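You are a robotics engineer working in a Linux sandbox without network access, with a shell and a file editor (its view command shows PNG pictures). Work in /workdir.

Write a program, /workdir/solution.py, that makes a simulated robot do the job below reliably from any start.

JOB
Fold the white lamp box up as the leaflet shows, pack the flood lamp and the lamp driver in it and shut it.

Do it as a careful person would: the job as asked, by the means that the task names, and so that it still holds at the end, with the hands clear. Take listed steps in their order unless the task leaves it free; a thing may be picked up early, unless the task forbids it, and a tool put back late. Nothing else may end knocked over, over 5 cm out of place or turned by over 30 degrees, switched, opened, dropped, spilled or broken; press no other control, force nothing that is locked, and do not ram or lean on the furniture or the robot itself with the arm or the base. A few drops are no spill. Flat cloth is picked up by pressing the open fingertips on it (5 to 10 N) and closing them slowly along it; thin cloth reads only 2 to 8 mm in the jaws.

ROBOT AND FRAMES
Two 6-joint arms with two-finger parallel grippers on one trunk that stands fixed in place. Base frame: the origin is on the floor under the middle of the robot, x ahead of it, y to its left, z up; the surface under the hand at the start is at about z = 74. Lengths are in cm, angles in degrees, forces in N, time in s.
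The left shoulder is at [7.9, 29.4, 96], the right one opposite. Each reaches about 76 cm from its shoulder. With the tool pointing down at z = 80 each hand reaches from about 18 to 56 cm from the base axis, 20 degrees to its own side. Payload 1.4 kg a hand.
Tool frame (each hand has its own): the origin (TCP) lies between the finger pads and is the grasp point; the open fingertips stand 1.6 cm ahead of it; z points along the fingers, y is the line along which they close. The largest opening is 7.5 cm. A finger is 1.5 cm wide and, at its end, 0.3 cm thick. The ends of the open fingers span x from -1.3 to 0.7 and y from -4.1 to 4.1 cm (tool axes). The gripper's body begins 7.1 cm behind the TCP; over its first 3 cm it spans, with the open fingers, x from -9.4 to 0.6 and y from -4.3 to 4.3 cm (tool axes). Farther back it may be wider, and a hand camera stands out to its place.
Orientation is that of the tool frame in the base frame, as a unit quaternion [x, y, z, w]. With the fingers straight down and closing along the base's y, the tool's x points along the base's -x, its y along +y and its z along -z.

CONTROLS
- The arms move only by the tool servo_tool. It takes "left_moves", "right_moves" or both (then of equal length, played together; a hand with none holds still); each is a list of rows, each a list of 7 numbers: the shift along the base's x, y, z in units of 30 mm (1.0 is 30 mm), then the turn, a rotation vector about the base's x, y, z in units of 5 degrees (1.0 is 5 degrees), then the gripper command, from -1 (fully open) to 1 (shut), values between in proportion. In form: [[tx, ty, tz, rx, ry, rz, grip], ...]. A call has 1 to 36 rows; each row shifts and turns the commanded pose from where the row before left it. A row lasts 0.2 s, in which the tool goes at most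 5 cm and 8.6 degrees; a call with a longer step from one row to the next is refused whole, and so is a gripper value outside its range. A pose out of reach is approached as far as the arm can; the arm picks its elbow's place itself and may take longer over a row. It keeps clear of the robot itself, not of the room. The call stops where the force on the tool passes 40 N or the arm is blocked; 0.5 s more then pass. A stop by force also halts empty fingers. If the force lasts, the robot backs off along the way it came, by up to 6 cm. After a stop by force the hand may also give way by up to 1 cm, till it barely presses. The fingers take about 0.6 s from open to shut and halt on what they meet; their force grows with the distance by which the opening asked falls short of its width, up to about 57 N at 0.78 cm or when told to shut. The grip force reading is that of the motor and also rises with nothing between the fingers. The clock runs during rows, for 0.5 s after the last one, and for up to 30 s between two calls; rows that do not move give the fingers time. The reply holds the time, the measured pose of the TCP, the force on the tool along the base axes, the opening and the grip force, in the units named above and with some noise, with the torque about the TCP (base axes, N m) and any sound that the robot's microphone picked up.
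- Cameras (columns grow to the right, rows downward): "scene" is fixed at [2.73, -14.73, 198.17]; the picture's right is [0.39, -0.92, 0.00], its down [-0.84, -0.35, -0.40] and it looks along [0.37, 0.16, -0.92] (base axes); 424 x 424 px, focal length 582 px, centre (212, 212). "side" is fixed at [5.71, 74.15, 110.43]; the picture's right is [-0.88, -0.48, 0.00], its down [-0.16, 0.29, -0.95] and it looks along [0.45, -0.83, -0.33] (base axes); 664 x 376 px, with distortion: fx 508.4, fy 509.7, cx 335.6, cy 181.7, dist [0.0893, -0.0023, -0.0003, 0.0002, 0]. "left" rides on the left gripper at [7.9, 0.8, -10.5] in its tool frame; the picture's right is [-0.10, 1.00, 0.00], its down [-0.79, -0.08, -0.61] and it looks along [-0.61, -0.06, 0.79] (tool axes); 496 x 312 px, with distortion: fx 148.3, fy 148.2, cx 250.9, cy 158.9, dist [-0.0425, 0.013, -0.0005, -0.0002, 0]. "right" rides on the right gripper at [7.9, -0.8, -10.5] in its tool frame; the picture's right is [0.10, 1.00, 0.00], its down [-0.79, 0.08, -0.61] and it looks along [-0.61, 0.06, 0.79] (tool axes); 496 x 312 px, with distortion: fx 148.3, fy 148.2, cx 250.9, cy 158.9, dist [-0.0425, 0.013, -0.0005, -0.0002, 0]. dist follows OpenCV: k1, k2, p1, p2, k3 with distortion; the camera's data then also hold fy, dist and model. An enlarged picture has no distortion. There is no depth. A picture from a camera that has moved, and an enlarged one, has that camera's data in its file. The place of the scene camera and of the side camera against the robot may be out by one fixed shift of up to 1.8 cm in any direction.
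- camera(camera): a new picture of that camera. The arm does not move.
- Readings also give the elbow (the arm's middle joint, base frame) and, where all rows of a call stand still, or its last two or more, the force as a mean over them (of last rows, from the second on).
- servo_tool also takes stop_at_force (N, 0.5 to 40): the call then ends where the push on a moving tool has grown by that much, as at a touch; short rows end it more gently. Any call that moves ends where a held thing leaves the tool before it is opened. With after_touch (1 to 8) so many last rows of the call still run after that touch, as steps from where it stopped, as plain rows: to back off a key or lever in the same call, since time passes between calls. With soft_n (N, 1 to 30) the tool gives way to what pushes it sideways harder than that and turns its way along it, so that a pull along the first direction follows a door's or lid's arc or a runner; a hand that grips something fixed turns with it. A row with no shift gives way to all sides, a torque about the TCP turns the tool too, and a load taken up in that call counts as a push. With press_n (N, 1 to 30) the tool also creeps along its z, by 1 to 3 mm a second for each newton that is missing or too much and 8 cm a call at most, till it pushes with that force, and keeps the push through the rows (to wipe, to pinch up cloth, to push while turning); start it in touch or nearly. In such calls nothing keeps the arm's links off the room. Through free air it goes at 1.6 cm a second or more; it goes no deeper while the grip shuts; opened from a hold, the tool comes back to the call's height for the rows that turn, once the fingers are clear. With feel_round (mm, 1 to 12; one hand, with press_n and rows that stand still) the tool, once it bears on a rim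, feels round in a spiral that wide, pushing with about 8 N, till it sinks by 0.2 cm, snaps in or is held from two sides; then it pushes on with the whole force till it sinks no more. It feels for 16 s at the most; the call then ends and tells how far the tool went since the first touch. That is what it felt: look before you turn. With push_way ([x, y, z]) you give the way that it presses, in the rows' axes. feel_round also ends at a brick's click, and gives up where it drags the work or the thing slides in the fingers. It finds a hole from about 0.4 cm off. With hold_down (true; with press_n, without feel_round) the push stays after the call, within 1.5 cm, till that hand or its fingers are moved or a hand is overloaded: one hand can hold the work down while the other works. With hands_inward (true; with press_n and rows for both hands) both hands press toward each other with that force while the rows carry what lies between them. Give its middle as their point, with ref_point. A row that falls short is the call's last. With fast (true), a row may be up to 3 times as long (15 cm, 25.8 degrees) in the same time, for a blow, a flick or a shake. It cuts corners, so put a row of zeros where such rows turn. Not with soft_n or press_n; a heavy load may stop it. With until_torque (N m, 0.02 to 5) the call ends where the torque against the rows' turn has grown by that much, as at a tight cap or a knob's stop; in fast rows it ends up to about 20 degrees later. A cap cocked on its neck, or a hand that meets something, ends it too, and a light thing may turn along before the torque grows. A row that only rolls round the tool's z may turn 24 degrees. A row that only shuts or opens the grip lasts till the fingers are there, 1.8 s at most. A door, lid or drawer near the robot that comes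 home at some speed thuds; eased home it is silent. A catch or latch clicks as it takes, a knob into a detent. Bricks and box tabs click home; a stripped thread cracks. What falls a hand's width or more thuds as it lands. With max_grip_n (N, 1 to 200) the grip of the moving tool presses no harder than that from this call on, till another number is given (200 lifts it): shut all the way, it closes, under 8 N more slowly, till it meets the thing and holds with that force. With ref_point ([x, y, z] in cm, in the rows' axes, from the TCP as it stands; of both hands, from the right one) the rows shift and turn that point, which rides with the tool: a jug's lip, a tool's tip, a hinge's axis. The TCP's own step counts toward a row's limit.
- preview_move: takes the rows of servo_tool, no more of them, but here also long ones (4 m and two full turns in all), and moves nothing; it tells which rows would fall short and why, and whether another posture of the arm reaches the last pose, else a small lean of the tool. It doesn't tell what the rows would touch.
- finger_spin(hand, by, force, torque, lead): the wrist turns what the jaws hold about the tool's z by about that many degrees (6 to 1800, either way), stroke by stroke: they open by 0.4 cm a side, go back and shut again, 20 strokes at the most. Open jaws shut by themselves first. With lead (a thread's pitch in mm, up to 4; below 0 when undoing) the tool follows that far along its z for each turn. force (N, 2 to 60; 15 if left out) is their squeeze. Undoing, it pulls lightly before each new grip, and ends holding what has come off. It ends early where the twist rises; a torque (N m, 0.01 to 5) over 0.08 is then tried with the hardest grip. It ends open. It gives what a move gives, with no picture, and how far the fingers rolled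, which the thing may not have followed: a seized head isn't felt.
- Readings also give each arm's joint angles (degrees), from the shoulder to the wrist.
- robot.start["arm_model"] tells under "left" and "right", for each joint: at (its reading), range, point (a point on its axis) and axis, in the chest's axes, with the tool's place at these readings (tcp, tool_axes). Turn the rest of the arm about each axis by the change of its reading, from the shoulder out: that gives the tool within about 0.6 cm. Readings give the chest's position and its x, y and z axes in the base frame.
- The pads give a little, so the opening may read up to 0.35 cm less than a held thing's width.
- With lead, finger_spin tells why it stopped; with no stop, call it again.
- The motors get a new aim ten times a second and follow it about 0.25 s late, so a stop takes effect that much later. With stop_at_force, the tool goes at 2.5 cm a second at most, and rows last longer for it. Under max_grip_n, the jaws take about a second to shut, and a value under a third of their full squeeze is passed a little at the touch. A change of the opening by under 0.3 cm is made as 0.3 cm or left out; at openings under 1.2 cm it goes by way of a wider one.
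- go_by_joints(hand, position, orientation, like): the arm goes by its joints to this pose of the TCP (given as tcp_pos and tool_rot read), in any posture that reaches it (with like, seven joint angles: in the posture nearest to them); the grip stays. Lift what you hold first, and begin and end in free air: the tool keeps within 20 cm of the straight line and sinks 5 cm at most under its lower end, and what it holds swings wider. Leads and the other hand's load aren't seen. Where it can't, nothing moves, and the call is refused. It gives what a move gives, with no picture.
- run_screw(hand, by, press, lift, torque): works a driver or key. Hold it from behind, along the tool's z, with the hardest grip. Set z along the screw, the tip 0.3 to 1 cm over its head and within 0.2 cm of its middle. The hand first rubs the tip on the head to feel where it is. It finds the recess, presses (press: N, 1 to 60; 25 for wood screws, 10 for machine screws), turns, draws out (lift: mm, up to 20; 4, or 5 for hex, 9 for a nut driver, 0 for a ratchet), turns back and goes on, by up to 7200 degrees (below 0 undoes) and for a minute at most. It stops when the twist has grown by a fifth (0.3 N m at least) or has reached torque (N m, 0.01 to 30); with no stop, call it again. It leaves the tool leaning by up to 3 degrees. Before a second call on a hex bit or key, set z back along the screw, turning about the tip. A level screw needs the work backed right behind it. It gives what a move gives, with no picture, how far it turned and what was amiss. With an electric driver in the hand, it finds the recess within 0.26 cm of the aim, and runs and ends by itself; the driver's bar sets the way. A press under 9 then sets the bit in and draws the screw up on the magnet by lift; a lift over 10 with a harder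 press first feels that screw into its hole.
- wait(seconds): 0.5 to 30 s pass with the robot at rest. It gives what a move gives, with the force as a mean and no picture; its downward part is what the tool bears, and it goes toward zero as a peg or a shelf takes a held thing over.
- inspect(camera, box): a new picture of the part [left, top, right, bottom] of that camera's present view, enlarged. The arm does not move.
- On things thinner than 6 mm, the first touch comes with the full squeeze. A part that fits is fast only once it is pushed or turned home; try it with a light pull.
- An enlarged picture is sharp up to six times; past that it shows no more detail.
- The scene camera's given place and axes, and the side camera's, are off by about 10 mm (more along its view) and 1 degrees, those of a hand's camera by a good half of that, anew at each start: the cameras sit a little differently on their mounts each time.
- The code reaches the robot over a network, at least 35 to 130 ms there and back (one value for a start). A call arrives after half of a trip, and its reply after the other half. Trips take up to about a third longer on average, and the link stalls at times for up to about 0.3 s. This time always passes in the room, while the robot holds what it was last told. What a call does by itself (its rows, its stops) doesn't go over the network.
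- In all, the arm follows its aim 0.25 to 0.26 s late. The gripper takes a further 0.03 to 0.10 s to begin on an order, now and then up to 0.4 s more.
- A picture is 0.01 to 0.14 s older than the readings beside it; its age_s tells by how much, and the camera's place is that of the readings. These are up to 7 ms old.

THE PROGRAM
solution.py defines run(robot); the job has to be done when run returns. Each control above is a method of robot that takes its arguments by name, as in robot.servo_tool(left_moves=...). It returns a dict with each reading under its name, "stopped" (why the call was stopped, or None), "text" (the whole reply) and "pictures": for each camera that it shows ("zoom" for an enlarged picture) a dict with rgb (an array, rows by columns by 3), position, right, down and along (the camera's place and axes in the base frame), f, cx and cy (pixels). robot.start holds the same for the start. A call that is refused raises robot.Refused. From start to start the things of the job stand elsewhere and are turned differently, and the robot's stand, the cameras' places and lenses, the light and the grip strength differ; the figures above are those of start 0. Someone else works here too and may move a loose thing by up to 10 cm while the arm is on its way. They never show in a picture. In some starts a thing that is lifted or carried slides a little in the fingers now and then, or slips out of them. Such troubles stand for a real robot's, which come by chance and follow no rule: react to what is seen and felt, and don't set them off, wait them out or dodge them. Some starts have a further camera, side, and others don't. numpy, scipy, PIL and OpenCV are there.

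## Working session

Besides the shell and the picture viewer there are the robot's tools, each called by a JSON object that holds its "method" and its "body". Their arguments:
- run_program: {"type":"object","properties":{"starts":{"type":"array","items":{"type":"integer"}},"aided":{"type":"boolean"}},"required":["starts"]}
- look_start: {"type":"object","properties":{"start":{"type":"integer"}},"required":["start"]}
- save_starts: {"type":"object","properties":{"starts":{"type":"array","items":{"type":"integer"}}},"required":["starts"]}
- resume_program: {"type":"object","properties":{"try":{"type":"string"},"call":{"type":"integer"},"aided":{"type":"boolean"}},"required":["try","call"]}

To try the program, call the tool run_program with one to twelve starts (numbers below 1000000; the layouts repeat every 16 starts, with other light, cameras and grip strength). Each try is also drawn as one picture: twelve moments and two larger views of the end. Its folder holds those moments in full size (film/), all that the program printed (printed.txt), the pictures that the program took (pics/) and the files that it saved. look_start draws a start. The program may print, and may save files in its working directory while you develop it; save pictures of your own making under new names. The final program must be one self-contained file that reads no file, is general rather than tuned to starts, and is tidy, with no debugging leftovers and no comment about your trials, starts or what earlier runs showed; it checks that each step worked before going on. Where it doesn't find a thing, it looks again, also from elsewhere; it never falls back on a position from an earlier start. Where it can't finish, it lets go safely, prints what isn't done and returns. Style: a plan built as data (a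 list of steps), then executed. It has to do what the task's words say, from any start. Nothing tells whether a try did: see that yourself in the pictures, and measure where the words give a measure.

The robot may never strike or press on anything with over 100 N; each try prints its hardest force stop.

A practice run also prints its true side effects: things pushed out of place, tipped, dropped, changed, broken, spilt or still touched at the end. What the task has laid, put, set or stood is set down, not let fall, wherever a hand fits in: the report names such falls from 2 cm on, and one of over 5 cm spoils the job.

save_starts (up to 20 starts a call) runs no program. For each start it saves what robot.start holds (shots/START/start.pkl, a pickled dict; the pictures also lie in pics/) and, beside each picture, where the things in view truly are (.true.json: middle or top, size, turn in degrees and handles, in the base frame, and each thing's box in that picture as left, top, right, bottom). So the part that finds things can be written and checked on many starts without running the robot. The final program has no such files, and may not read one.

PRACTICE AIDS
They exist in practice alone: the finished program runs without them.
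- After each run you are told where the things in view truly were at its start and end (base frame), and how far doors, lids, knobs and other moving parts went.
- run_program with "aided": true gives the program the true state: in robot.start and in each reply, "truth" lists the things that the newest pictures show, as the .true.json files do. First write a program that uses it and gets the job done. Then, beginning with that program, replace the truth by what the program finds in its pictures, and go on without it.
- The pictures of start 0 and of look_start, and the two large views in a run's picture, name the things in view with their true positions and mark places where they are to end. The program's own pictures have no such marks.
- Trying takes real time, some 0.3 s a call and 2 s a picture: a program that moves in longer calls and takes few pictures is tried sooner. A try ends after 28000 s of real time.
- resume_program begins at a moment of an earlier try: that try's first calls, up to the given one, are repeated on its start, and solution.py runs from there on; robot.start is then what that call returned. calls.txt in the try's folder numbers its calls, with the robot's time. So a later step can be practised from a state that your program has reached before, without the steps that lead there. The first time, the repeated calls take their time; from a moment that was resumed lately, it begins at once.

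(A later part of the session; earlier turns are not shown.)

```bash
cd /workdir && cat src/c_model.py src/d_view.py src/d_witems.py src/e_eyes.py
```

```text
CARD = 0.2
HALF_WIDTH, HALF_LENGTH, HEIGHT = 5.1, 8.58, 6.19
EAR_HINGE, WING_HINGE, LID_DEPTH = 8.35, 7.75, 9.93


def mirrored(points, sx=1, sy=1):
    return [(sx * x, sy * y) for x, y in points]


def symmetric(half):
    return half + mirrored(half[::-1], sy=-1)


def cut_pattern():
    """The flat blank: for each panel its parent, a point on its crease, its outward way and its outline."""
    ear = [(5.3, 8.35), (5.3, 12.5), (5.7, 12.93), (9.6, 12.93), (11.05, 10.45), (11.15, 8.35)]
    wing = [(11.5, 7.75), (11.8, 9.2), (12.6, 10.5), (14.1, 12.1), (15.8, 12.98), (19.05, 12.98), (20.9, 7.75)]
    corner = [(24.55 + 2.3 * sin(a), 5.03 + 2.3 * cos(a)) for a in (0, 30, 60, 90)]
    notch = [(-11.27, 1.05), (-10.53, 0.74), (-10.22, 0.0)]
    panels = {
        'floor': (None, None, None, symmetric([(-5.1, 8.58), (5.1, 8.58)])),
        'back': ('floor', (5.1, 0), (1, 0), symmetric([(5.1, 8.35), (11.3, 8.35)])),
        'front': ('floor', (-5.1, 0), (-1, 0), symmetric([(-5.1, 8.35), (-11.27, 8.35)] + notch)),
        'lid': ('back', (11.3, 0), (1, 0), symmetric([(11.3, 7.75), (21.23, 7.75)])),
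        'tuck': ('lid', (21.23, 0), (1, 0), symmetric([(21.23, 7.33)] + corner))}
    for side, name in NAME.items():
        for part, parent, crease, outline in (
                ('front ear', 'front', 8.35, mirrored(ear, sx=-1)),
                ('back ear', 'back', 8.35, ear),
                ('wing', 'lid', 7.75, wing),
                ('outer', 'floor', 8.58, [(5.2, 8.58), (5.2, 14.77), (-5.2, 14.77), (-5.2, 8.58)]),
                ('top', name + ' outer', 14.77, [(4.9, 14.77), (4.9, 15.26), (-4.9, 15.26), (-4.9, 14.77)]),
                ('inner', name + ' top', 15.26, [(4.9, 15.26), (4.65, 21.15), (-4.65, 21.15), (-4.9, 15.26)])):
            panels[f'{name} {part}'] = (parent, (0, side * crease), (0, side), mirrored(outline, sy=side))
    return panels


PANELS = cut_pattern()


def folded(angles):
    """For each panel, the turn and the shift that take it from the flat blank to its place in the box frame."""
    places = {'floor': (np.eye(3), np.zeros(3))}
    for name, (parent, point, way, _) in list(PANELS.items())[1:]:
        point, fold = vec(*point, CARD / 2), turn(way[1] * angles[name], -way[0] * angles[name])
        axes, shift = places[parent]
        places[name] = axes @ fold, axes @ (point - fold @ point) + shift
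    return places


def on_panel(angles, name, point):
    """Where a point given in the flat blank has got to."""
    axes, shift = folded(angles)[name]
    return np.asarray(point, float) @ axes.T + shift


def rim(name, spacing):
    """Points along a panel's outline in the flat blank, with the outward direction at each."""
    outline = np.array(PANELS[name][3], float)
    sense = np.sign(cv2.contourArea(outline.astype(np.float32), True))
    points, ways = [], []
    for a, b in zip(outline, np.roll(outline, -1, axis=0)):
        length = np.linalg.norm(b - a)
        count = int(round(length / spacing))
        points += [(*(a + (b - a) * (k + 0.5) / count), CARD / 2) for k in range(count)]
        ways += [(sense * (b[1] - a[1]) / max(length, 1e-6), sense * (a[0] - b[0]) / max(length, 1e-6), 0)] * count
    return np.reshape(points, (-1, 3)), np.reshape(ways, (-1, 3))


def on_blank(points, margin=0.0):
    """Which of these points of the box frame lie on the flat blank, or within margin of it."""
    outlines = [np.float32(panel[3]) for panel in PANELS.values()]
    return np.array([max(cv2.pointPolygonTest(o, (float(p[0]), float(p[1])), True) for o in outlines) >= -margin for p in points])


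def blank_outline():
    points, ways = map(np.vstack, zip(*(rim(name, 0.35) for name in PANELS)))
    free = ~on_blank(points + 0.6 * ways, 0.4)
    return points[free], ways[free]


OUTLINE, OUTWARD = blank_outline()
MIDDLE = np.array([5.0, 0.0, 0.0])


class View:
    """A picture with its camera. axes holds the picture's right, down and viewing direction as columns."""

    def __init__(self, picture):
        self.rgb = np.asarray(picture['rgb'], np.float32)
        self.place = vec(*picture['position'])
        self.axes = Rotation.from_matrix(np.array([picture[k] for k in ('right', 'down', 'along')], float).T).as_matrix()
        self.focal = vec(picture['f'], picture.get('fy') or picture['f'])
        self.centre = vec(picture['cx'], picture['cy'])
        self.lens = vec(*picture['dist']) if picture.get('dist') is not None else np.zeros(5)
        red, green, _ = cv2.split(cv2.GaussianBlur(self.rgb, (0, 0), 0.8))
        self.green = (green - red) / (green + red + 6)
        self.light = self.rgb[..., 0].copy()
        self.clear = np.ones(self.light.shape, np.float32)

    def nudged(self, change):
        """The camera's place and axes after a small shift and turn."""
        return self.place + change[:3], turn(*change[3:6]) @ self.axes

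    def project(self, points, camera=None):
        """Pixel positions; far outside the picture for what lies behind or beside the camera."""
        place, axes = camera or (self.place, self.axes)
        local = (points - place) @ axes
        depth = np.maximum(local[..., 2], 0.4 * np.linalg.norm(local[..., :2], axis=-1) + 1e-6)
        x, y = local[..., 0] / depth, local[..., 1] / depth
        k1, k2, p1, p2, k3 = self.lens
        r2 = x * x + y * y
        scale = 1 + r2 * (k1 + r2 * (k2 + r2 * k3))
        bent = np.stack([x * scale + 2 * p1 * x * y + p2 * (r2 + 2 * x * x), y * scale + p1 * (r2 + 2 * y * y) + 2 * p2 * x * y], -1)
        return bent * self.focal + self.centre

    def on_level(self, pixels, z):
        """The points at height z that show at these pixels."""
        flat = cv2.undistortPoints(((pixels - self.centre) / self.focal).reshape(-1, 1, 2), np.eye(3), self.lens)
        rays = np.insert(flat.reshape(pixels.shape), 2, 1, axis=-1) @ self.axes.T
        return self.place + rays * (z - self.place[2]) / np.minimum(rays[..., 2:], -1e-3)

    @staticmethod
    def read(image, pixels):
        """Values at pixel positions, 0 outside the picture."""
        grid = (pixels.reshape(len(pixels), -1, 2) - 0.5).astype(np.float32)
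        return cv2.remap(image, grid[..., 0], grid[..., 1], cv2.INTER_LINEAR).reshape(pixels.shape[:-1] + image.shape[2:])

    def card(self):
        """1 where the picture shows something white, -1 where it shows the green table, else 0."""
        table = self.green > 0.14
        white = (self.green < 0.07) & (self.light > 0.6 * np.percentile(self.light, 97))
        return (white.astype(np.float32) - table) * self.clear


def table_grid(cell, xs=(0.0, 90.0), ys=(-66.0, 66.0), z=TABLE):
    x, y = np.meshgrid(np.arange(*xs, cell), np.arange(*ys, cell), indexing='ij')
    return np.stack([x, y, np.full_like(x, z)], -1)


def search_blank(view):
    """The best place for the flat blank in one picture, over all places and headings, and its score."""
    cell, half = 0.5, 52
    grid = table_grid(cell, (-10, 76), (-62, 62))
    seen = view.read(view.card(), view.project(grid))
    best = (0.0, None)
    for yaw in range(-180, 180, 3):
        shape = np.zeros((2 * half + 1, 2 * half + 1), np.uint8)
        for panel in PANELS.values():
            corners = (np.c_[panel[3], np.zeros(len(panel[3]))] - MIDDLE) @ turn(z=yaw).T / cell + half
            cv2.fillPoly(shape, [np.int32(corners[:, 1::-1].round())], 1)
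        inside = shape - cv2.erode(shape, np.ones((15, 15)))
        outside = cv2.dilate(shape, np.ones((11, 11))) - shape
        scores = [cv2.matchTemplate(seen, np.float32(band / band.sum()), cv2.TM_CCORR) for band in (inside, outside)]
        score = np.minimum(scores[0], -scores[1])
        i, j = np.unravel_index(np.argmax(score), score.shape)
        if score[i, j] > best[0]:
            best = (float(score[i, j]), Frame(*(grid[i + half, j + half] - turn(z=yaw) @ MIDDLE)[:2], yaw))
    return best


def image_normals(view, points, outward, along, camera):
    """Pixel positions of edge points, and the unit direction across the edge, pointing outward."""
    pixels = view.project(points, camera)
    tangent = view.project(points + 0.05 * along, camera) - pixels
    normal = np.c_[tangent[:, 1], -tangent[:, 0]] / (np.linalg.norm(tangent, axis=1)[:, None] + 1e-9)
    return pixels, normal * np.sign(np.sum((view.project(points + 0.05 * outward, camera) - pixels) * normal, axis=1))[:, None]


def fit_outline(view, blank):
    """Moves the camera till the flat blank's outline lies on the edges between card and table.

    Returns the camera's place and axes in the blank's frame, or None if too little of the outline fits.
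    """
    points, outward = blank.to_base(OUTLINE), OUTWARD @ blank.axes.T
    change, index = np.zeros(6), np.arange(len(points))
    for reach in (18, 12, 8, 5, 3, 3):
        pixels, normal = image_normals(view, points, outward, np.cross([0, 0, 1], outward), view.nudged(change))
        steps = np.arange(-reach - 4, reach + 4.1, 0.5)
        line = pixels[:, None] + normal[:, None] * steps[:, None]
        light, green, clear = (view.read(image, line) for image in (view.light, view.green, view.clear))
        drop = (light[:, 5:-11] - light[:, 11:-5]) / (light[:, :-16] + 20)
        drop *= (green[:, 16:] > 0.12) & (green[:, :-16] < 0.08) & (clear[:, 16:] * clear[:, :-16] > 0.99)
        best = np.argmax(drop * (1 - 0.5 * np.abs(steps[8:-8]) / reach), axis=1)
        found = drop[index, best] > 0.25
        if found.sum() < 60:
            return None
        near = np.arange(-5, 6)
        slope = np.maximum(light[index[:, None], best[:, None] + 7 + near] - light[index[:, None], best[:, None] + 9 + near], 0) ** 2
        target = pixels + normal * (steps[8:-8][best] + 0.5 * slope @ near / (slope.sum(axis=1) + 1e-9))[:, None]

        def misfit(c):
            across = np.sum((view.project(points[found], view.nudged(c)) - target[found]) * normal[found], axis=1)
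            return np.r_[across, c * vec(0.3, 0.3, 0.3, 0.1, 0.1, 0.1)]
        result = least_squares(misfit, change, loss='cauchy', f_scale=max(0.4, reach / 8))
        change = result.x
    if np.sum(np.abs(result.fun[:-6]) < 0.7) < max(110, 0.8 * found.sum()):
        return None
    place, axes = view.nudged(change)
    return blank.from_base(place), blank.axes.T @ axes


LAMP, DRIVER = 'flood lamp', 'lamp driver'
SIZE = {LAMP: vec(5.6, 5.0, 2.4), DRIVER: vec(7.0, 3.2, 1.8)}
ROUNDING = {LAMP: 0.55, DRIVER: 0.25}
COMPASS = np.array([(cos(a), sin(a)) for a in range(0, 360, 15)])


class Item(NamedTuple):
    """The lamp or the driver as seen: its place, its size along that frame's axes, and how badly that fits."""
    frame: Frame
    size: np.ndarray
    misfit: float


def fit_item(view, name, size, reach, middle, scale):
    """Fits a rounded block to a silhouette, given by how far it reaches in each direction of the picture."""
    core = corners((-0.5, 0.5), (-0.5, 0.5), (0, 1)) * (size - 2 * ROUNDING[name]) + [0, 0, ROUNDING[name]]

    def misfit(values):
        return ((view.project(Frame(*values).to_base(core)) @ COMPASS.T).max(axis=0) - reach) / scale + ROUNDING[name]
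    result = min((least_squares(misfit, [*middle[:2], yaw], x_scale=[1, 1, 15], max_nfev=12) for yaw in (0, 60, 120)),
                 key=lambda fit: fit.cost)
    return Item(Frame(*result.x), size, float(np.sqrt(np.mean(result.fun ** 2))))


def spot_of(view, pixel):
    """The point just above the table that shows at this pixel, and the pixels to a cm there."""
    middle = view.on_level(pixel, TABLE + 1)
    return middle, view.focal[0] / ((middle - view.place) @ view.axes[:, 2])


def solid_things(view):
    """What is neither table nor card."""
    bright = (view.green < 0.11) & (view.light > 0.6 * np.percentile(view.light, 99))
    _, labels, stats, middles = cv2.connectedComponentsWithStats(np.uint8(bright), connectivity=4)
    large = [k for k in np.flatnonzero(stats[1:, 4] > 30) + 1 if stats[k, 4] > 30 * spot_of(view, middles[k])[1] ** 2]
    grain = np.ones((1 + 2 * int(1 + view.focal[0] / 300),) * 2, np.uint8)
    solid = (view.green < 0.11) & (cv2.dilate(np.uint8(np.isin(labels, large)), grain) == 0)
    return cv2.morphologyEx(np.uint8(solid), cv2.MORPH_OPEN, grain) | (view.clear == 0)


def find_items(view):
    """The lamp and the driver, by name, as far as this picture shows them."""
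    found = {}
    for contour in cv2.findContours(solid_things(view), cv2.RETR_LIST, cv2.CHAIN_APPROX_NONE)[0]:
        pixels = contour[:, 0] + 0.5
        reach = (pixels @ COMPASS.T).max(axis=0) + 0.3
        middle, scale = spot_of(view, (pixels.min(axis=0) + pixels.max(axis=0)) / 2)
        if not (4 < (reach[:12] + reach[12:]).max() / scale < 16 and 8 < middle[0] < 65 and -64 < middle[1] < 54) \
                or cv2.contourArea(contour, True) > 0 or view.read(view.clear, pixels).min() < 0.7 \
                or pixels.min() < 1 or np.any(pixels.max(axis=0) > np.array(view.light.shape[::-1]) - 1):
            continue
        name, item = min(((name, fit_item(view, name, SIZE[name], reach, middle, scale)) for name in SIZE), key=lambda fit: fit[1].misfit)
        if item.misfit < (found[name].misfit if name in found else 0.2 + 0.5 / scale):
            found[name] = item
    return found
TOUCH_LEVEL = TABLE - 0.3
FINGER = ((1.6, -0.5, 0.27), (-1.0, -3.1, 0.7), (-2.6, -5.2, 1.3), (-4.3, -9.0, 2.0), (-7.0, -9.8, 2.5))


def hand_parts(gap, whole):
    """Convex pieces of a hand in its tool frame: those its own camera sees, or the whole of it."""
    parts = [np.vstack([corners((x, 0.6), (k * gap / 2, k * (gap / 2 + thick)), (z,)) for z, x, thick in pair])
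             for k in (1, -1) for pair in zip(FINGER, FINGER[1:])]
    parts.append(corners((-9.8, 0.8), (-4.8, 4.8), (-5.6, -9.5)))
    if whole:
        parts += [corners((-7.6, -1.1), (-3.3, 3.3), (-9, -21)), corners((-2, 8), (-1.4, 1.4), (-11.4, -13)),
                  corners((7, 10.8), (-2.2, 2.2), (-10, -13.7))]
    return parts


class HandCamera:
    """A hand's camera: its mount as told, and what has been learned about the mount's error."""

    def __init__(self, arm, picture):
        view = View(picture)
        self.arm, self.error = arm, np.zeros(6)
        self.place, self.axes = (view.place - arm.place) @ arm.axes, arm.axes.T @ view.axes

    def mount(self, error):
        return self.place + error[:3], turn(*error[3:]) @ self.axes

    def joints(self, view):
        """The arm's joint readings when this picture was taken."""
        axes = view.axes @ self.axes.T
        return inverse(self.arm.side, view.place - axes @ self.place, axes)[0]

    def pose(self, joints, joint_errors, mount_error):
        place, axes = forward(self.arm.side, joints + joint_errors)[:2]
        mount_place, mount_axes = self.mount(mount_error)
        return place + axes @ mount_place, axes @ mount_axes


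class Eyes:
    """Takes pictures, learns the errors of joints and camera mounts from them, and finds things."""

    def __init__(self, robot, arms):
        self.robot, self.arms = robot, arms
        self.cameras = {side: HandCamera(arms[side], robot.start['pictures'][NAME[side]]) for side in NAME}
        self.sightings, self.blanks, self.touches = [], [], []

    def look(self, side, part=None):
        """A new picture of a hand's camera, placed where the camera truly is, with the hands masked."""
        camera = self.cameras[side]
        if part:
            view = View(self.robot.inspect(camera=NAME[side], box=part)['pictures']['zoom'])
        else:
            view = View(self.robot.camera(camera=NAME[side])['pictures'][NAME[side]])
        view.side, view.joints = side, camera.joints(view)
        self.place(view)
        for arm in self.arms.values():
            self.mask(view, arm, whole=arm.side != side)
        return view

    def place(self, view):
        camera = self.cameras[view.side]
        view.place, view.axes = camera.pose(view.joints, camera.arm.errors, camera.error)

    @staticmethod
    def mask(view, arm, whole):
        place, axes, joints, _ = forward(arm.side, (arm.joints if whole else view.joints) + arm.errors)
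        parts = [part @ axes.T + place for part in hand_parts(arm.gap, whole)]
        if whole:
            cube = corners(*[(-3.6, 3.6)] * 3)
            parts += [cube + a + (b - a) * t for a, b in zip(joints[2:4], joints[3:5]) for t in np.linspace(0, 1, 6)]
        hidden = np.zeros(view.light.shape, np.uint8)
        for part in parts:
            if np.max((part - view.place) @ view.axes[:, 2] / np.linalg.norm(part - view.place, axis=1)) > 0.4:
                cv2.fillConvexPoly(hidden, cv2.convexHull(np.int32(view.project(part))), 1)
        view.clear[cv2.dilate(hidden, np.ones((7, 7))) > 0] = 0

    def find_blank(self, views, guess=None):
        """The flat blank's place from pictures taken while it lay still. Each of them also calibrates its arm."""
        seen = []
        for view in views:
            fit = guess and fit_outline(view, guess)
            if not fit:
                score, rough = search_blank(view)
                fit = score > 0.25 and fit_outline(view, rough)
            if fit:
                axes = view.axes @ fit[1].T
                yaw = np.degrees(np.arctan2(axes[1, 0], axes[0, 0]))
                guess = Frame(*(view.place - turn(z=yaw) @ fit[0])[:2], yaw)
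                seen.append((view.side, view.joints, *fit, len(self.blanks)))
        if not seen:
            return None
        self.sightings += seen
        self.blanks.append(vec(guess.x, guess.y, guess.yaw))
        self.calibrate()
        for view in views:
            self.place(view)
        return Frame(*self.blanks[-1])

    def felt(self, sides):
        """These hands' fingertips bear on the table, which tells how high they truly are."""
        for side in sides:
            arm = self.arms[side]
            if arm.force[2] > 3.5 and abs(arm.pose().tip[2] - TOUCH_LEVEL) < 1:
                self.touches.append((side, arm.joints))
        self.calibrate()

    def calibrate(self):
        spread = vec(1.0, 1.5, 1.5, 2.0, 2.0, 3.0, 0.4, 0.4, 0.4, 0.4, 0.4, 0.4)

        def misfit(values):
            errors, blanks = dict(zip(NAME, values[:24].reshape(2, 12))), [Frame(*b) for b in values[24:].reshape(-1, 3)]
            terms = [errors[side] / spread for side in NAME]
            for side, joints, place, axes, when in self.sightings:
                told_place, told_axes = self.cameras[side].pose(joints, errors[side][:6], errors[side][6:])
                terms += [(blanks[when].to_base(place) - told_place) / 0.18, turn_of(blanks[when].axes @ axes @ told_axes.T) / 0.35]
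            for side, joints in self.touches:
                place, axes = forward(side, joints + errors[side][:6])[:2]
                terms.append(((place + axes @ TIP)[2:] - TOUCH_LEVEL) / 0.08)
            return np.concatenate(terms)
        first = np.concatenate([np.r_[self.arms[side].errors, self.cameras[side].error] for side in NAME] + self.blanks)
        result = least_squares(misfit, first, loss='soft_l1', f_scale=2.0, max_nfev=12)
        for side, errors in zip(NAME, result.x[:24].reshape(2, 12)):
            self.arms[side].correct(errors[:6])
            self.cameras[side].error = errors[6:]
        self.blanks = list(result.x[24:].reshape(-1, 3))
```

```bash
cd /workdir && cat src/e_track.py src/f_job.py
```

```text
NAMES = list(PANELS)
CREASES = NAMES[1:]
SPACING, TURNS = 0.4, 12
CAMERA_SPREAD = vec(0.25, 0.25, 0.25, 0.5, 0.5, 0.5)


def panel_rims():
    """Points along all cut edges and creases of the flat blank: place, direction, panel, and whether on that panel's crease."""
    rows = []
    for index, name in enumerate(NAMES):
        for point, way in zip(*rim(name, SPACING)):
            beyond = [other for other in NAMES if other != name
                      and cv2.pointPolygonTest(np.float32(PANELS[other][3]), tuple(map(float, (point + 0.08 * way)[:2])), False) > 0]
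            if not any(PANELS[other][0] == name for other in beyond):
                rows.append((point, np.cross([0, 0, 1], way), index, PANELS[name][0] in beyond))
    return tuple(map(np.array, zip(*rows)))


def panel_map():
    """For each square millimetre of the flat blank, the number of its panel."""
    numbers = np.full((600, 600), -1, np.int16)
    for index, name in enumerate(NAMES):
        cv2.fillPoly(numbers, [np.int32(np.round(np.array(PANELS[name][3])[:, ::-1] * 10 + 300))], index)
    return numbers


RIM, ALONG_RIM, RIM_PANEL, ON_CREASE = panel_rims()
PANEL_MAP = panel_map()
BORDER, BORDER_PANEL = map(np.concatenate, zip(*(
    ([(*(a + (b - a) * share), CARD / 2) for a, b in zip(outline, np.roll(outline, -1, axis=0)) for share in (0, 1 / 3, 2 / 3)], [index] * 3 * len(outline))
    for index, outline in enumerate(np.array(panel[3]) for panel in PANELS.values()))))


class Shape:
    """The box in the base frame, for a state: x, y, heading and the angles of all creases."""

    def __init__(self, state):
        box, places = Frame(*state[:3]), folded(dict(zip(CREASES, state[3:])))
        self.axes = box.axes @ np.array([places[name][0] for name in NAMES])
        self.shifts = box.to_base([places[name][1] for name in NAMES])
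        self.points = self.placed(RIM, RIM_PANEL)
        self.sharp = ~ON_CREASE | (np.abs(np.r_[0, state[3:]][RIM_PANEL]) > 25)

    def placed(self, points, panels):
        return np.einsum('nij,nj->ni', self.axes[panels], points) + self.shifts[panels]

    def visible(self, eye):
        """Which rim points no other panel hides."""
        local = (np.vstack([eye, self.points])[None] - self.shifts[:, None]) @ self.axes - [0, 0, CARD / 2]
        rays = local[:, 1:] - local[:, :1]
        share = -local[:, :1, 2] / (rays[..., 2] + 1e-9)
        panel, point = np.nonzero((share > 0) & (share < 1 - 0.45 / np.linalg.norm(self.points - eye, axis=1)))
        cells = np.clip((local[panel, 0, :2] + share[panel, point, None] * rays[panel, point, :2]) * 10 + 300.5, 0, 599).astype(int)
        seen = self.sharp.copy()
        seen[point[(PANEL_MAP[cells[:, 0], cells[:, 1]] == panel) & (panel != RIM_PANEL[point])]] = False
        return seen


def edge_filters():
    y, x = np.mgrid[-8:9, -8:9]
    for angle in np.arange(TURNS) * 180 / TURNS:
        along, across = x * cos(angle) + y * sin(angle), y * cos(angle) - x * sin(angle)
        kernel = across * np.exp(-0.5 * (along / 3) ** 2 - 0.5 * across ** 2)
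        yield np.float32(2 * kernel / np.abs(kernel).sum())


class Evidence:
    """What a picture says about the box: its straight edges in each direction, and where something white hides the table."""

    def __init__(self, view, table, box):
        self.view, self.nudge = view, np.zeros(6)
        self.scale = view.focal[0] / min(np.linalg.norm(view.place - box.origin) ** 2 / 25, 25)
        white = np.percentile(view.light, 97)
        shade = np.log(view.light + 0.2 * white)
        steps = np.array([np.abs(cv2.filter2D(shade, -1, kernel)) for kernel in edge_filters()])
        steps = np.maximum(steps - 0.6 * steps.max(axis=0), 0) * 2.5
        faint = max(0.03, 5 * np.median(steps.max(axis=0)[view.light > 0.5 * white]))
        self.edges = np.log1p((steps / faint) ** 2).clip(0, 6).astype(np.float32)
        self.near_edge = np.array([cv2.GaussianBlur(cv2.dilate(np.minimum(layer / 1.4, 1), np.ones((3, 3))), (0, 0), 0.8) for layer in self.edges])
        height, width = view.light.shape
        ground = view.on_level(np.dstack(np.meshgrid(np.arange(2.0, width, 4), np.arange(2.0, height, 4))), TABLE)
        on_table = cv2.resize(View.read(table.room, table.cells(ground) + 0.5), (width, height)) > 1.5
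        self.hiding = (np.float32((view.green < 0.07) & (view.light > 0.35 * white) & on_table) - (view.green > 0.14)) * view.clear

    def trace(self, shape):
        """The visible rim points: their numbers, pixels, direction in the picture, apparent length in cm and pixels to a cm."""
        camera = self.view.nudged(self.nudge)
        index = np.flatnonzero(shape.visible(camera[0]))
        pixels = self.view.project(shape.points[index], camera)
        inside = self.view.read(self.view.clear, np.vstack([pixels, [0, 0]]))[:-1] > 0.99
        index, pixels = index[inside], pixels[inside]
        ways = self.view.project(shape.placed(RIM[index] + 0.1 * ALONG_RIM[index], RIM_PANEL[index]), camera) - pixels
        rays = shape.points[index] - camera[0]
        scale = self.view.focal[0] / np.linalg.norm(rays, axis=1)
        facing = np.abs(np.sum(shape.axes[RIM_PANEL[index], :, 2] * rays, axis=1)) / np.linalg.norm(rays, axis=1)
        length = SPACING * np.minimum(np.linalg.norm(ways, axis=1) * 10 / scale, 1) * np.minimum(0.5 + 4 * facing, 1)
        return index, pixels, np.degrees(np.arctan2(ways[:, 1], ways[:, 0])), length, scale

    @staticmethod
    def read(layers, pixels, directions):
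        layer = np.round(directions * TURNS / 180).astype(int) % TURNS
        return layers[layer, np.clip(pixels[..., 1].astype(int), 0, layers.shape[1] - 1), np.clip(pixels[..., 0].astype(int), 0, layers.shape[2] - 1)]

    def silhouette(self, shape):
        border = np.int32((self.view.project(shape.placed(BORDER, BORDER_PANEL), self.view.nudged(self.nudge)) - 0.5) * 16)
        covered = np.zeros(self.hiding.shape, np.uint8)
        for index in range(len(NAMES)):
            cv2.fillPoly(covered, [border[BORDER_PANEL == index]], 1, shift=4)
        return covered

    def score(self, shape):
        """How well the shape agrees with the picture, in cm of edge."""
        _, pixels, directions, length, _ = self.trace(shape)
        edges = length @ (self.read(self.near_edge, pixels, directions) - 0.35)
        return edges + cv2.sumElems(cv2.bitwise_and(self.hiding, self.hiding, mask=self.silhouette(shape)))[0] / self.scale ** 2

    def matches(self, shape, reach):
        """For each visible rim point with an edge within reach (cm): its number, that edge's pixel, its normal and its weight."""
        index, pixels, directions, length, scale = self.trace(shape)
        normals, shares = np.c_[-sin(directions), cos(directions)], np.linspace(-1, 1, 31)
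        line = pixels[:, None] + normals[:, None] * (np.maximum(reach * scale, 2.5)[:, None] * shares)[..., None]
        edges = self.read(self.edges, line, directions[:, None])
        best = np.argmax(edges * (1 - 0.6 * np.abs(shares)), axis=1)
        rows = np.arange(len(index))
        near = edges ** 4 * (np.linalg.norm(line - line[rows, best, None], axis=2) < 1.6) + 1e-9
        targets = np.sum(line * near[..., None], axis=1) / near.sum(axis=1)[:, None]
        found = edges[rows, best] > 0.7
        return index[found], targets[found], (normals / np.hypot(0.6, 0.12 * scale)[:, None])[found], length[found] / 2.5


class Fit:
    """Fits the state of the box to some pictures."""

    def __init__(self, views, table, expected, spread):
        self.pictures = [Evidence(view, table, Frame(*expected[:3])) for view in views]
        self.expected, self.spread, self.state = expected, spread, expected.copy()

    def score(self, state):
        shape = Shape(state)
        return sum(picture.score(shape) for picture in self.pictures) - np.sum(np.log1p(((state - self.expected) / self.spread) ** 2))

    def choose(self, changes):
        best = max(changes, key=lambda change: self.score(self.state + change))
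        self.state = self.state + best
        return best.any()

    def shift(self, sizes):
        """Moves and turns the whole box, in ever smaller steps."""
        for size in sizes:
            steps = np.eye(len(self.state))[:3] * vec(size, size, 4 * size)[:, None]
            for _ in range(8):
                if not self.choose([0 * steps[0], *steps, *-steps]):
                    break

    def scan(self, name, angles):
        number = 3 + CREASES.index(name)
        self.choose(np.outer(np.r_[0, angles - self.state[number]], np.eye(len(self.state))[number]))

    def refine(self, reaches):
        """Least squares on the distances between rims and edges, with the cameras allowed to be a little off."""
        start, count = self.state.copy(), len(self.state)
        middle = np.r_[np.where(np.abs(start - self.expected) < 2 * self.spread, self.expected, start), np.zeros(6 * len(self.pictures))]
        spread = np.r_[self.spread, np.tile(CAMERA_SPREAD, len(self.pictures))]
        for reach in reaches:
            shape = Shape(self.state)
            matches = [picture.matches(shape, reach) for picture in self.pictures]

            def misfit(values):
                points = Shape(values[:count]).points
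                return np.concatenate([np.sum((picture.view.project(points[index], picture.view.nudged(nudge)) - targets) * normals, axis=1)
                                       for picture, nudge, (index, targets, normals, _) in zip(self.pictures, values[count:].reshape(-1, 6), matches)])
            values = np.r_[self.state, np.ravel([picture.nudge for picture in self.pictures])]
            errors, lengths = misfit(values), np.concatenate([match[3] for match in matches])
            slopes = np.array([misfit(values + 0.01 * step) - errors for step in np.diag(spread)]).T * 100
            change, off = np.zeros(len(values)), (values - middle) / spread
            for _ in range(6):
                weights = lengths / (1 + ((errors + slopes @ change) / max(1.2, 3 * reach)) ** 2)
                change = -np.linalg.solve(slopes.T * weights @ slopes + np.eye(len(values)), slopes.T * weights @ errors + off)
            values += change * spread
            self.state = values[:count]
            for picture, nudge in zip(self.pictures, values[count:].reshape(-1, 6)):
                picture.nudge = nudge

    def settle(self, loose):
        """From about the right place to the exact one. The loose creases are tried at every angle."""
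        self.shift((2, 1, 0.5))
        for reaches in ((1, 0.6), (0.5, 0.3)):
            for name in loose:
                self.scan(name, np.arange(-30 * ('ear' in name), 125, 5))
            self.refine(reaches)

    def search(self):
        """Finds the rough place of a box that may be far from where it was expected."""
        self.spread, found = np.r_[8, 8, 30, self.spread[3:]], []
        for yaw in (0, -25, 25, -50, 50):
            self.state = self.expected + yaw * np.eye(len(self.state))[2]
            self.shift((8, 4, 2))
            found.append(self.state)
        self.state = max(found, key=self.score)

    def agrees(self):
        """Whether next to none of the silhouette lies on bare table, and most of the visible rims lie on edges."""
        shape, inside, lengths, on_edges = Shape(self.state), [], [], []
        for picture in self.pictures:
            _, pixels, directions, length, _ = picture.trace(shape)
            inside += list(picture.hiding[cv2.erode(picture.silhouette(shape), np.ones((3, 3))) > 0])
            lengths += list(length)
            on_edges += list(picture.read(picture.near_edge, pixels, directions))
        self.quality = (np.sum(np.less(inside, 0)) + 1) / (np.count_nonzero(inside) + 1), np.dot(lengths, on_edges) / (sum(lengths) + 10)
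        as_expected = np.all(np.abs(self.state - self.expected)[:3] < (1.2, 1.2, 5))
        return self.quality[0] < 0.015 and self.quality[1] > (0.42 if as_expected else 0.54)
class Table:
    """What the pictures have shown of the table: where it is bare, and where its near edge and its ends are."""

    def __init__(self, views, blank):
        self.grid = table_grid(1.0)
        bare = np.zeros(self.grid.shape[:2], bool)
        for view in views:
            bare |= view.read(view.card(), view.project(self.grid)) < -0.9
        bare = cv2.medianBlur(np.uint8(bare), 3)
        self.edge = float(np.percentile(np.argmax(bare[:, 26:106], axis=0), 30))
        self.bare = cv2.morphologyEx(bare | self.covered([blank], 1.0), cv2.MORPH_CLOSE, np.ones((11, 11)))
        self.bare[self.grid[..., 0] < self.edge] = 0
        self.room = cv2.distanceTransform(self.bare, cv2.DIST_L2, 5)
        self.ends = self.grid[0, np.flatnonzero(self.bare[38:56].mean(axis=0) > 0.5)[[0, -1]], 1]
        ahead = self.bare | (self.grid[..., 0] < self.edge + 8) | (np.abs(self.grid[..., 1]) > 40)
        self.room_ahead = cv2.distanceTransform(np.uint8(ahead), cv2.DIST_L2, 5)

    def cells(self, points):
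        return (np.asarray(points)[..., 1::-1] - self.grid[0, 0, 1::-1]).astype(np.float32)

    def covered(self, frames, margin):
        """The cells that the flat blank covers, or nearly, in any of these places."""
        outside = np.ones(self.grid.shape[:2], np.uint8)
        for frame in frames:
            for panel in PANELS.values():
                cv2.fillPoly(outside, [np.int32(self.cells(frame.to_base(np.c_[panel[3], np.zeros(len(panel[3]))])).round())], 0)
        return np.uint8(cv2.distanceTransform(outside, cv2.DIST_L2, 5) <= margin)

    def read(self, image, points):
        return View.read(image, self.cells(np.reshape(points, (-1, 3))) + 0.5).min()

    def clearance(self, frame):
        return self.read(self.room_ahead, frame.to_base(OUTLINE))

    def has_room(self, pose):
        """Whether the fingertips are over bare table, and the hand clear of what stands behind."""
        return self.read(self.room, pose.tip) > 2.5 and self.read(self.room_ahead, pose.tip + pose.axes @ vec(-9.8, 0, -5.9)) > 1

    def clears(self, pose):
        """Whether the whole hand stays between the table's ends, where there may be a wall, and before what stands behind."""
        hand = (np.vstack(hand_parts(pose.gap, True)) - TIP) @ pose.axes.T + pose.tip
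        return self.ends[0] + 0.5 < hand[:, 1].min() and hand[:, 1].max() < self.ends[1] - 0.5 and self.read(self.room_ahead, hand) > 0.5

    def backed_off(self, frame, clearance):
        """The frame, drawn toward the robot till the flat blank is that far from whatever stands behind it."""
        for back in np.arange(0, 20, 0.25):
            drawn = Frame(frame.x - back, frame.y, frame.yaw)
            if self.clearance(drawn) >= clearance:
                return drawn
        return frame

    def route(self, start, goal):
        """Places of the blank on its way to the goal."""
        first, last, spin = start.to_base(MIDDLE), goal.to_base(MIDDLE), wrap(goal.yaw - start.yaw)
        count = int(max(abs(spin) / 5, np.linalg.norm(last - first) / 2)) + 1
        route = [start]
        for k in range(1, count + 1):
            yaw = start.yaw + spin * k / count
            frame = Frame(*(first + (last - first) * k / count - turn(z=yaw) @ MIDDLE)[:2], yaw)
            route.append(self.backed_off(frame, min(2.5, self.clearance(start) + 0.5 * k)))
        return route


BASE = Frame()
STAND_BY = (32, 24, 16, 0, 0, 0)
LOOKOUTS = ((32, 17, 20, 0, -5, 5), (42, 33, 15, 0, -22, 0), (29, 30, 15, 0, 12, 0), (36, 13, 21, 0, -25, 10))


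class Hold(NamedTuple):
    """A hand that steadies the box: its way there and back, and where the box stood."""
    side: int
    way_in: list
    way_out: list
    box: Frame


class Job:
    """The robot, and what it knows of the box and the things."""

    def __init__(self, robot):
        self.robot, self.arms = robot, Arms(robot)
        self.eyes = Eyes(robot, self.arms)
        self.box, self.angles, self.views = None, dict.fromkeys(CREASES, 0.0), []
        self.table, self.goal, self.hold = None, None, None
        self.items, self.packed, self.locked = {}, set(), set()

    def go(self, ways, frame=None, **pace):
        """Moves the hands through poses, given as such or as the arguments of Frame.pose."""
        frame = frame or self.box
        return self.arms.move({side: [pose if isinstance(pose, Pose) else frame.pose(side, *pose) for pose in way]
                               for side, way in ways.items()}, **pace)

    def look_from(self, pose, frame=BASE):
        self.go({side: [(*pose, WIDEST)] for side in NAME}, frame, step=4.5)
        return [self.eyes.look(side) for side in NAME]

    def stand_by(self, side):
        """A pose up and out of the way."""
        return BASE.pose(side, *STAND_BY, self.arms[side].aim.gap)

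    def touch_down(self, poses):
        """The fingertips feel for the table at these poses."""
        self.go({side: [pose, pose._replace(push=vec(0, 0, -12))] for side, pose in poses.items()}, step=0.45)
        self.eyes.felt(poses)

    def see(self, usual=()):
        """Finds the box and the angles of its creases anew. usual: the angles that the last action usually leaves."""
        angles = {**self.angles, **dict(usual)}
        fast = [name for name in CREASES for side in self.locked
                if name in ('front', 'back') or name.startswith(NAME[side]) and 'wing' not in name]
        movable = [name for name in CREASES if name not in fast and 'top' not in name]
        loose = [name for name in movable if name in usual or name in ('front', 'back') and angles[name] > 30]
        expected = vec(self.box.x, self.box.y, self.box.yaw, *(angles[name] for name in CREASES))
        spread = vec(0.6, 0.6, 2, *(0.3 if name in fast else 2 if 'top' in name else 10 if name in usual else 4 for name in CREASES))
        for lookout in (None, STAND_BY, LOOKOUTS[0]):
            if lookout:
                self.let_go()
            self.views = self.look_from(lookout) if lookout else [self.eyes.look(side) for side in NAME]
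            fit = Fit(self.views, self.table, expected, spread)
            if lookout:
                fit.search()
            fit.settle(movable if lookout else loose)
            if fit.agrees():
                self.box, self.angles = Frame(*fit.state[:3]), dict(zip(CREASES, fit.state[3:]))
                return
        raise Trouble('the box is not to be made out')

    def holds(self, side, way_in):
        """Whether this hand has this hold, and the box has not slid away under it."""
        tip = self.arms[side].aim.tip
        return bool(self.hold) and self.hold[:2] == (side, way_in) \
            and np.linalg.norm(self.box.from_base(tip) - self.hold.box.from_base(tip)) < 1.8

    def steady(self, side, way_in, grip, other, way_out=None, turned=0):
        """One hand takes hold of the box, unless it has that hold already, while the other goes to its own start.

        The poses are given in the box frame, turned by this angle.
        """
        for _ in range(3):
            if self.holds(side, way_in):
                return
            self.let_go()
            frame = self.box.moved(0, 0, turned)
            self.go({side: way_in[:-1], -side: [other]}, frame)
            self.go({side: way_in[-1:]}, frame, step=2)
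            self.go({side: grip}, frame, step=0.45, max_grip_n=20)
            self.hold = Hold(side, way_in, [frame.pose(side, *pose) for pose in way_out or way_in[::-1]], self.box)
            self.see()
        if not self.holds(side, way_in):
            raise Trouble('the box gets away from the hand that is to steady it')

    def let_go(self):
        """The hand that steadies the box leaves it."""
        if self.hold:
            hold, self.hold = self.hold, None
            self.go({hold.side: hold.way_out}, step=3, max_grip_n=200)
```

```bash
cd /workdir && cat src/f_kblank.py src/f_litems.py src/z_run.py src/zz_run.py
```

```text
NOOKS = [(vec(x, side * y, 0), vec(cos(opening), side * sin(opening), 0)) for side in NAME
         for x, y, opening in ((5.65, 13.45, 45), (-5.65, 13.45, 135), (11.65, 10, 84), (21.65, 7.8, 50))] + [(vec(-10.7, 0, 0), vec(-1, 0, 0))]
STROKE_POSTURES = [(yaw, ahead, -3) for ahead in (0, -15, 15, -30) for yaw in (0, -30, 30)]


def over_blank(blank):
    x, y, _ = blank.to_base(MIDDLE)
    return Frame(np.clip(x, 30, 40), np.clip(y, -9, 9))


def survey(job):
    """Finds the flat blank, calibrates both arms on it from several postures, and maps the table."""
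    views, blank = [], None
    for number, pose in enumerate(LOOKOUTS):
        if number < 2 or not blank:
            views += job.look_from(pose)
            blank = blank or job.eyes.find_blank(views[-2:])
    if not blank:
        return
    close = [view for pose in ((2, 16, 14, 0, -32, 5), (0, 13, 13, 20, -12, 35), (-1, 13, 13, -50, 0, 22))
             for view in job.look_from(pose, over_blank(blank))]
    job.box = job.eyes.find_blank(close, blank) or blank
    for view in views:
        job.eyes.place(view)
    job.table = Table(views + close, job.box)
    note_items(job, views + close)
    side = LEFT if wrap(job.box.yaw) > 0 else RIGHT
    job.goal = job.table.backed_off(Frame(max(34, job.table.edge + 12), -4 * side, 88 * side), 2.5)


def plan_stroke(job, route):
    """Two opposite nooks in the flat blank's outline by which the hands can take it farthest along the route."""
    def reach(side, frames, half, posture):
        poses = (frame.pose(side, 0, half + 0.5, 0, *posture) for frame in frames)
        return next((k for k, (frame, pose) in enumerate(zip(frames, poses))
                     if abs(wrap(frame.yaw)) > 68 or not (job.table.has_room(pose) and job.arms[side].allows(pose))), len(frames))
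    plans = []
    for (left, left_opening), (right, right_opening) in permutations(NOOKS, 2):
        half = np.linalg.norm(left - right) / 2
        line = (left - right) / (2 * half)
        if half < 11 or min(line @ left_opening, -line @ right_opening) < cos(40):
            continue
        yaw = np.degrees(np.arctan2(-line[0], line[1]))
        frames = [frame.moved(*(left + right)[:2] / 2, yaw) for frame in route]
        postures = {side: max(STROKE_POSTURES, key=lambda posture: reach(side, frames, half, posture)) for side in NAME}
        openings = {LEFT: route[0].axes @ left_opening, RIGHT: route[0].axes @ right_opening}
        plans.append((frames[:min(reach(side, frames, half, postures[side]) for side in NAME)], half, postures, openings))
    return max(plans, key=lambda plan: (len(plan[0]), -max((abs(wrap(frame.yaw)) for frame in plan[0]), default=0)))


def stroke(job, frames, half, postures, openings):
    """Two fingertips slide on the table with the blank between them."""
    def pose(side, frame, squeeze, press, away=0.0, z=0.0):
        seated = frame.pose(side, 0, half, z, *postures[side], 0, (0, -squeeze, -press))
        return seated._replace(tip=seated.tip + away * openings[side])
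    job.go({side: [pose(side, frames[0], 0, 0, 2, z) for z in (7, 1)] for side in NAME})
    job.touch_down({side: pose(side, frames[0], 0, 0, 2) for side in NAME})
    job.go({side: [pose(side, frames[0], *stage) for stage in ((0, 6, 2), (5, 6, 0))] for side in NAME}, step=0.45)
    ways = {}
    for side in NAME:
        way = [pose(side, frame, 4, 6) for frame in frames]
        pulls = np.gradient([pose.tip for pose in way], axis=0)
        pulls *= 3 / np.maximum(np.linalg.norm(pulls, axis=1, keepdims=True), 0.3)
        ways[side] = [pose._replace(push=pose.push + pull) for pose, pull in zip(way, pulls)] + [way[-1]]
    job.go(ways, step=1.0)
    now = {side: arm.pose()._replace(gap=0.0) for side, arm in job.arms.items()}
    line = (now[LEFT].tip - now[RIGHT].tip) / (2 * half)
    job.go({side: [pose._replace(tip=pose.tip + side * away * line + vec(0, 0, up)) for away, up in ((0.5, 0), (1.5, 0.8), (2, 8))]
            for side, pose in now.items()}, step=1.5)


def place_blank(job):
    """Takes the flat blank toward its place, crosswise before the robot."""
    route = job.table.route(job.box, job.goal)
    frames, *grip = plan_stroke(job, route)
    if len(frames) < 2:
        raise Trouble('the hands cannot reach the flat blank')
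    stroke(job, frames, *grip)
    guess = route[len(frames) - 1]
    for pose, frame in [((1, 13, 12, 0, -8, 15), over_blank(guess))] + [(pose, BASE) for pose in LOOKOUTS]:
        blank = job.eyes.find_blank(job.look_from(pose, frame), guess)
        if blank:
            job.box = blank
            return
    raise Trouble('the flat blank is not to be seen')


def blank_placed(job):
    return abs(wrap(job.goal.yaw - job.box.yaw)) < 8 and abs(job.goal.x - job.box.x) < 2.5 and abs(job.goal.y - job.box.y) < 3.5
PACKING_LEAN = -35
PICKING_LEANS = [(ahead, out) for out in (0, -12, 12, -22, 22) for ahead in (-25, -10, 5, -40, 22)]
PACKED_AT = {LAMP: (0.2, 2.3), DRIVER: (0.2, -3.6)}


def note_items(job, views):
    """Keeps the clearest sighting of the lamp and of the driver."""
    for view in views:
        for name, item in find_items(view).items():
            if name not in job.items or item.misfit < job.items[name].misfit:
                job.items[name] = item


def locate(job, name):
    """The item as last seen, or else as seen from one lookout after another."""
    for pose in LOOKOUTS:
        if name not in job.items:
            job.go({side: [job.stand_by(side)] for side in NAME})
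            note_items(job, job.look_from(pose))
    if name not in job.items:
        raise Trouble(f'the {name} is not to be seen')
    return job.items[name]


def opening_for(item):
    return min(item.size[1] + 2.5, WIDEST)


def grasp(job, item, leans):
    """The handiest way to take the item across a width that fits: the hand, a frame on the item and the hand's posture."""
    side = LEFT if item.frame.y > 0 else RIGHT
    frames = [item.frame.moved(0, 0, yaw) for yaw in (0, 90, 180, 270) if item.size[1 - yaw // 90 % 2] < 6]
    frames.sort(key=lambda frame: abs(wrap(frame.yaw + 25 * side)))
    for lean in leans:
        for frame in frames:
            poses = [frame.pose(side, 0, 0, z, 0, *lean, opening_for(item)) for z in (0, 9)]
            if all(job.arms[side].allows(pose) and job.table.clears(pose) for pose in poses):
                return side, frame, (0, *lean)
    return None


def look_closely(job, side, name):
    view = job.eyes.look(side)
    middle = view.project(job.items.pop(name).frame.to_base([0, 0, 1]))
    left, top = np.clip(middle - [80, 50], 0, [336, 212]).astype(int).tolist()
    item = find_items(job.eyes.look(side, [left, top, left + 160, top + 100])).get(name) or find_items(view).get(name)
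    if item:
        job.items[name] = item
    return item


def pick(job, name, leans):
    """Takes the item off the table. Returns the hand and its lean ahead, or None if it has not got it."""
    planned = grasp(job, locate(job, name), leans)
    if not planned:
        raise Trouble(f'the {name} is out of reach')
    side, hover, posture = planned
    job.go({side: [(0, 0, 9, *posture, WIDEST)], -side: [job.stand_by(-side)]}, hover, step=4.5)
    item = look_closely(job, side, name)
    seen = item and grasp(job, item, [posture[1:]])
    if not seen or seen[0] != side or np.linalg.norm(seen[1].origin - hover.origin) > 3:
        return None
    frame, opening = seen[1], opening_for(item)
    low = 0.9 + abs(sin(posture[2]))
    job.go({side: [(0, 0, z, *posture, opening) for z in (7, 4)]}, frame)
    job.go({side: [(0, 0, low, *posture, opening)]}, frame, step=1.0)
    job.go({side: [(0, 0, low, *posture)] * 7 + [(0, 0, 2.7, *posture)]}, frame, step=1.0, carrying=True, max_grip_n=40)
    if holds(job, side, name):
        return side, posture[1]
    drop_hold(job, side)
    return None


def holds(job, side, name):
    return any(-0.7 < job.arms[side].gap - width < 0.4 for width in SIZE[name][:2])


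def drop_hold(job, side):
    """The hand opens and rises from where it is."""
    here = job.arms[side].aim._replace(gap=WIDEST, push=np.zeros(3))
    job.go({side: [here] * 4 + [here._replace(tip=vec(*here.tip[:2], max(here.tip[2], TABLE + 10)))]}, max_grip_n=200)


def set_down(job, side, name, way, frame, z, lean):
    """Carries the item along the way and sets it down at the frame. Returns whether the hand kept hold of it till then."""
    for poses, step in ((way, 2.5), ([(0, 0, z + 2, 0, lean)], 1.5), ([(0, 0, z, 0, lean)] * 2, 0.5)):
        job.go({side: poses}, frame, step=step, carrying=True)
        if not holds(job, side, name):
            drop_hold(job, side)
            return False
    opening = job.arms[side].gap + 1
    job.go({side: [(0, 0, z, 0, lean, 0, opening)] * 4 + [(-0.3, 0, z + 3, 0, lean, 0, opening)]}, frame, step=1.0, max_grip_n=200)
    job.go({side: [(-2, 0, 10, 0, lean, 0, opening)]}, frame)
    return True


def busy_cells(job):
    """Where on the table the blank and the hands will pass."""
    grid = job.table.grid
    busy = np.uint8(np.hypot(grid[..., 0] - 38, grid[..., 1]) < 30)
    return busy if job.locked else busy | job.table.covered(job.table.route(job.box, job.goal), 6.5)


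def handy(job, name):
    return name in job.items and bool(grasp(job, job.items[name], [(PACKING_LEAN, 0)]))


def parked(job, name):
    """Whether the item is handy and, while the box is still to be folded, out of the way."""
    return handy(job, name) and bool(job.locked or not job.table.read(np.float32(busy_cells(job)), job.items[name].frame.origin))


def park(job, name):
    """Sets the item aside, where it is out of the way and handy."""
    job.let_go()
    locate(job, name)
    held = not parked(job, name) and pick(job, name, PICKING_LEANS)
    if not held:
        return
    side, lean = held
    grid, item = job.table.grid, job.items.pop(name)
    free = (busy_cells(job) == 0) & (job.table.room > 6) & (grid[..., 0] > 35) & (grid[..., 0] < 54)
    for other in job.items.values():
        free &= np.linalg.norm(grid - other.frame.origin, axis=2) > 11
    spot = Frame(*min(grid[free], key=lambda point: np.linalg.norm(point[:2] - [41, 33 * side]), default=(41, 33 * side))[:2])
    if set_down(job, side, name, [(0, 0, 2.7, 0, lean)], spot, 0.8, lean):
        job.items[name] = item._replace(frame=spot)


def contents(job):
    """How many square cm of the box's mouth show something dark to the two hands, from their stand-by poses."""
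    job.let_go()
    job.go({side: [job.stand_by(side)] for side in NAME})
    job.see()
    mouth = job.box.to_base(corners(np.arange(-4.6, 4.7, 0.2), np.arange(-7.6, 7.7, 0.2), [HEIGHT]))
    shades = [view.read(view.light / np.percentile(view.light, 97) + 1 - view.clear, view.project(mouth)) for view in job.views]
    return 0.04 * np.count_nonzero(np.less(shades, 0.3))


def pack(job, name):
    before = contents(job)
    held = pick(job, name, [(PACKING_LEAN, 0)])
    if not held:
        return
    side, lean = held
    del job.items[name]
    spot, lifted = job.box.moved(*PACKED_AT[name]), job.arms[side].aim
    way = [lifted._replace(tip=lifted.tip + vec(0, 0, 3)), (-1, 16, 8.7, 0, lean), (-0.5, 0, 8.7, 0, lean)]
    placed = set_down(job, side, name, way, spot, 1.1, lean)
    if contents(job) > before + 1.5 or placed:
        job.packed.add(name)
class Step(NamedTuple):
    """What is to be done, how, and by what it is known to be done; needs: the steps whose results each try relies on."""
    title: str
    action: Callable
    done: Callable
    tries: int = 3
    needs: tuple = ()


def at_least(angle, *names):
    return lambda job: sum(job.angles[name] for name in names) >= angle


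SQUARE = Step('set the box square before the robot', square_box, square)


def parking_step(name):
    return Step(f'set the {name} aside', partial(park, name=name), partial(parked, name=name), 6)


def wall_steps():
    lay = Step('lay the flat box crosswise', place_blank, blank_placed, 10)
    end = Step('lift the end of the lid', flick_tuck, at_least(15, 'back', 'lid', 'tuck'), 6)
    back = Step('raise the back wall', lift_back, at_least(30, 'back'), 3, (end,))
    front = Step('raise the front wall', flick_front, at_least(20, 'front'), 6)
    both = Step('fold the front and back walls up', fold_front_and_back, lambda job: min(job.angles['front'], job.angles['back']) > 62, 2)
    return [lay, end, back, front, both, SQUARE]


def ear_step(side, wall):
    name = f'{NAME[side]} {wall} ear'
    return Step(f'fold the {name} in', partial(fold_ear, side=side, wall=wall), at_least(76, name), 3, (SQUARE,))


def side_steps(side):
    name = f'{NAME[side]} side wall'
    outer, top, inner = (f'{NAME[side]} {part}' for part in ('outer', 'top', 'inner'))
    front = Step('set the front wall upright', partial(right_front, side=side), at_least(85, 'front'), 3, (SQUARE,))
    back = Step('set the back wall upright', partial(right_back, side=side), at_least(85, 'back'), 3, (SQUARE,))
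    end = Step(f'lift the end of the {name}', partial(flick_side, side=side), at_least(20, outer, top, inner), 6, (SQUARE,))
    lift = Step(f'raise the {name}', partial(lift_side, side=side), at_least(30, outer), 3, (end, SQUARE))
    crease = Step(f'crease the top of the {name}', partial(crease_top, side=side), at_least(62, top, inner), 2, (SQUARE,))
    roll = Step(f'roll the {name} over the ears', partial(roll_side, side=side), at_least(250, outer, top, inner), 3, (SQUARE,))
    lock = Step(f'lock the {name}', partial(press_home, side=side), lambda job: side in job.locked, 2, (roll,))
    return [front, back, end, lift, crease, roll, lock]


def packing_step(name):
    return Step(f'pack the {name}', partial(pack, name=name), lambda job: name in job.packed, 6, (parking_step(name),))


def lid_steps():
    left, right = (Step(f'fold the {NAME[side]} wing in', partial(fold_wing, side=side), at_least(76, f'{NAME[side]} wing'), 4, (SQUARE,))
                   for side in (LEFT, RIGHT))
    tuck = Step('fold the tuck flap', fold_tuck, at_least(50, 'tuck'), 3, (SQUARE,))
    return [left, tuck, right, Step('shut the lid', shut_lid, at_least(85, 'lid'), 3, (left, tuck, right, SQUARE))]


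def make_plan():
    return [Step('find the flat box', survey, lambda job: job.table is not None, 2),
            parking_step(DRIVER), parking_step(LAMP),
            *wall_steps(),
            *(ear_step(side, wall) for side in (LEFT, RIGHT) for wall in ('back', 'front')),
            *side_steps(RIGHT), *side_steps(LEFT),
            packing_step(LAMP), packing_step(DRIVER),
            *lid_steps()]


def carry_out(job, step):
    for _ in range(step.tries):
        if step.done(job):
            return
        for earlier in step.needs:
            carry_out(job, earlier)
        step.action(job)
    if not step.done(job):
        raise Trouble(f'could not {step.title}')
def leave(job):
    """Sets down what is carried, lets go and draws both hands clear."""
    with suppress(Trouble):
        job.let_go()
    for side, arm in job.arms.items():
        with suppress(Trouble):
            if arm.gap > arm.aim.gap + 2:
                job.go({side: [arm.aim._replace(tip=vec(*arm.aim.tip[:2], TABLE + 0.8))]}, step=0.5, stop_at_force=10)
            drop_hold(job, side)
            job.go({side: [job.stand_by(side)]})


def run(robot):
    job, plan = Job(robot), make_plan()
    for number, step in enumerate(plan):
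        try:
            carry_out(job, step)
        except Trouble as trouble:
            leave(job)
            print(f'Stopped: {trouble}. Not done:', '; '.join(later.title for later in plan[number:]))
            return
    print('The box is folded up, packed and shut.')
```

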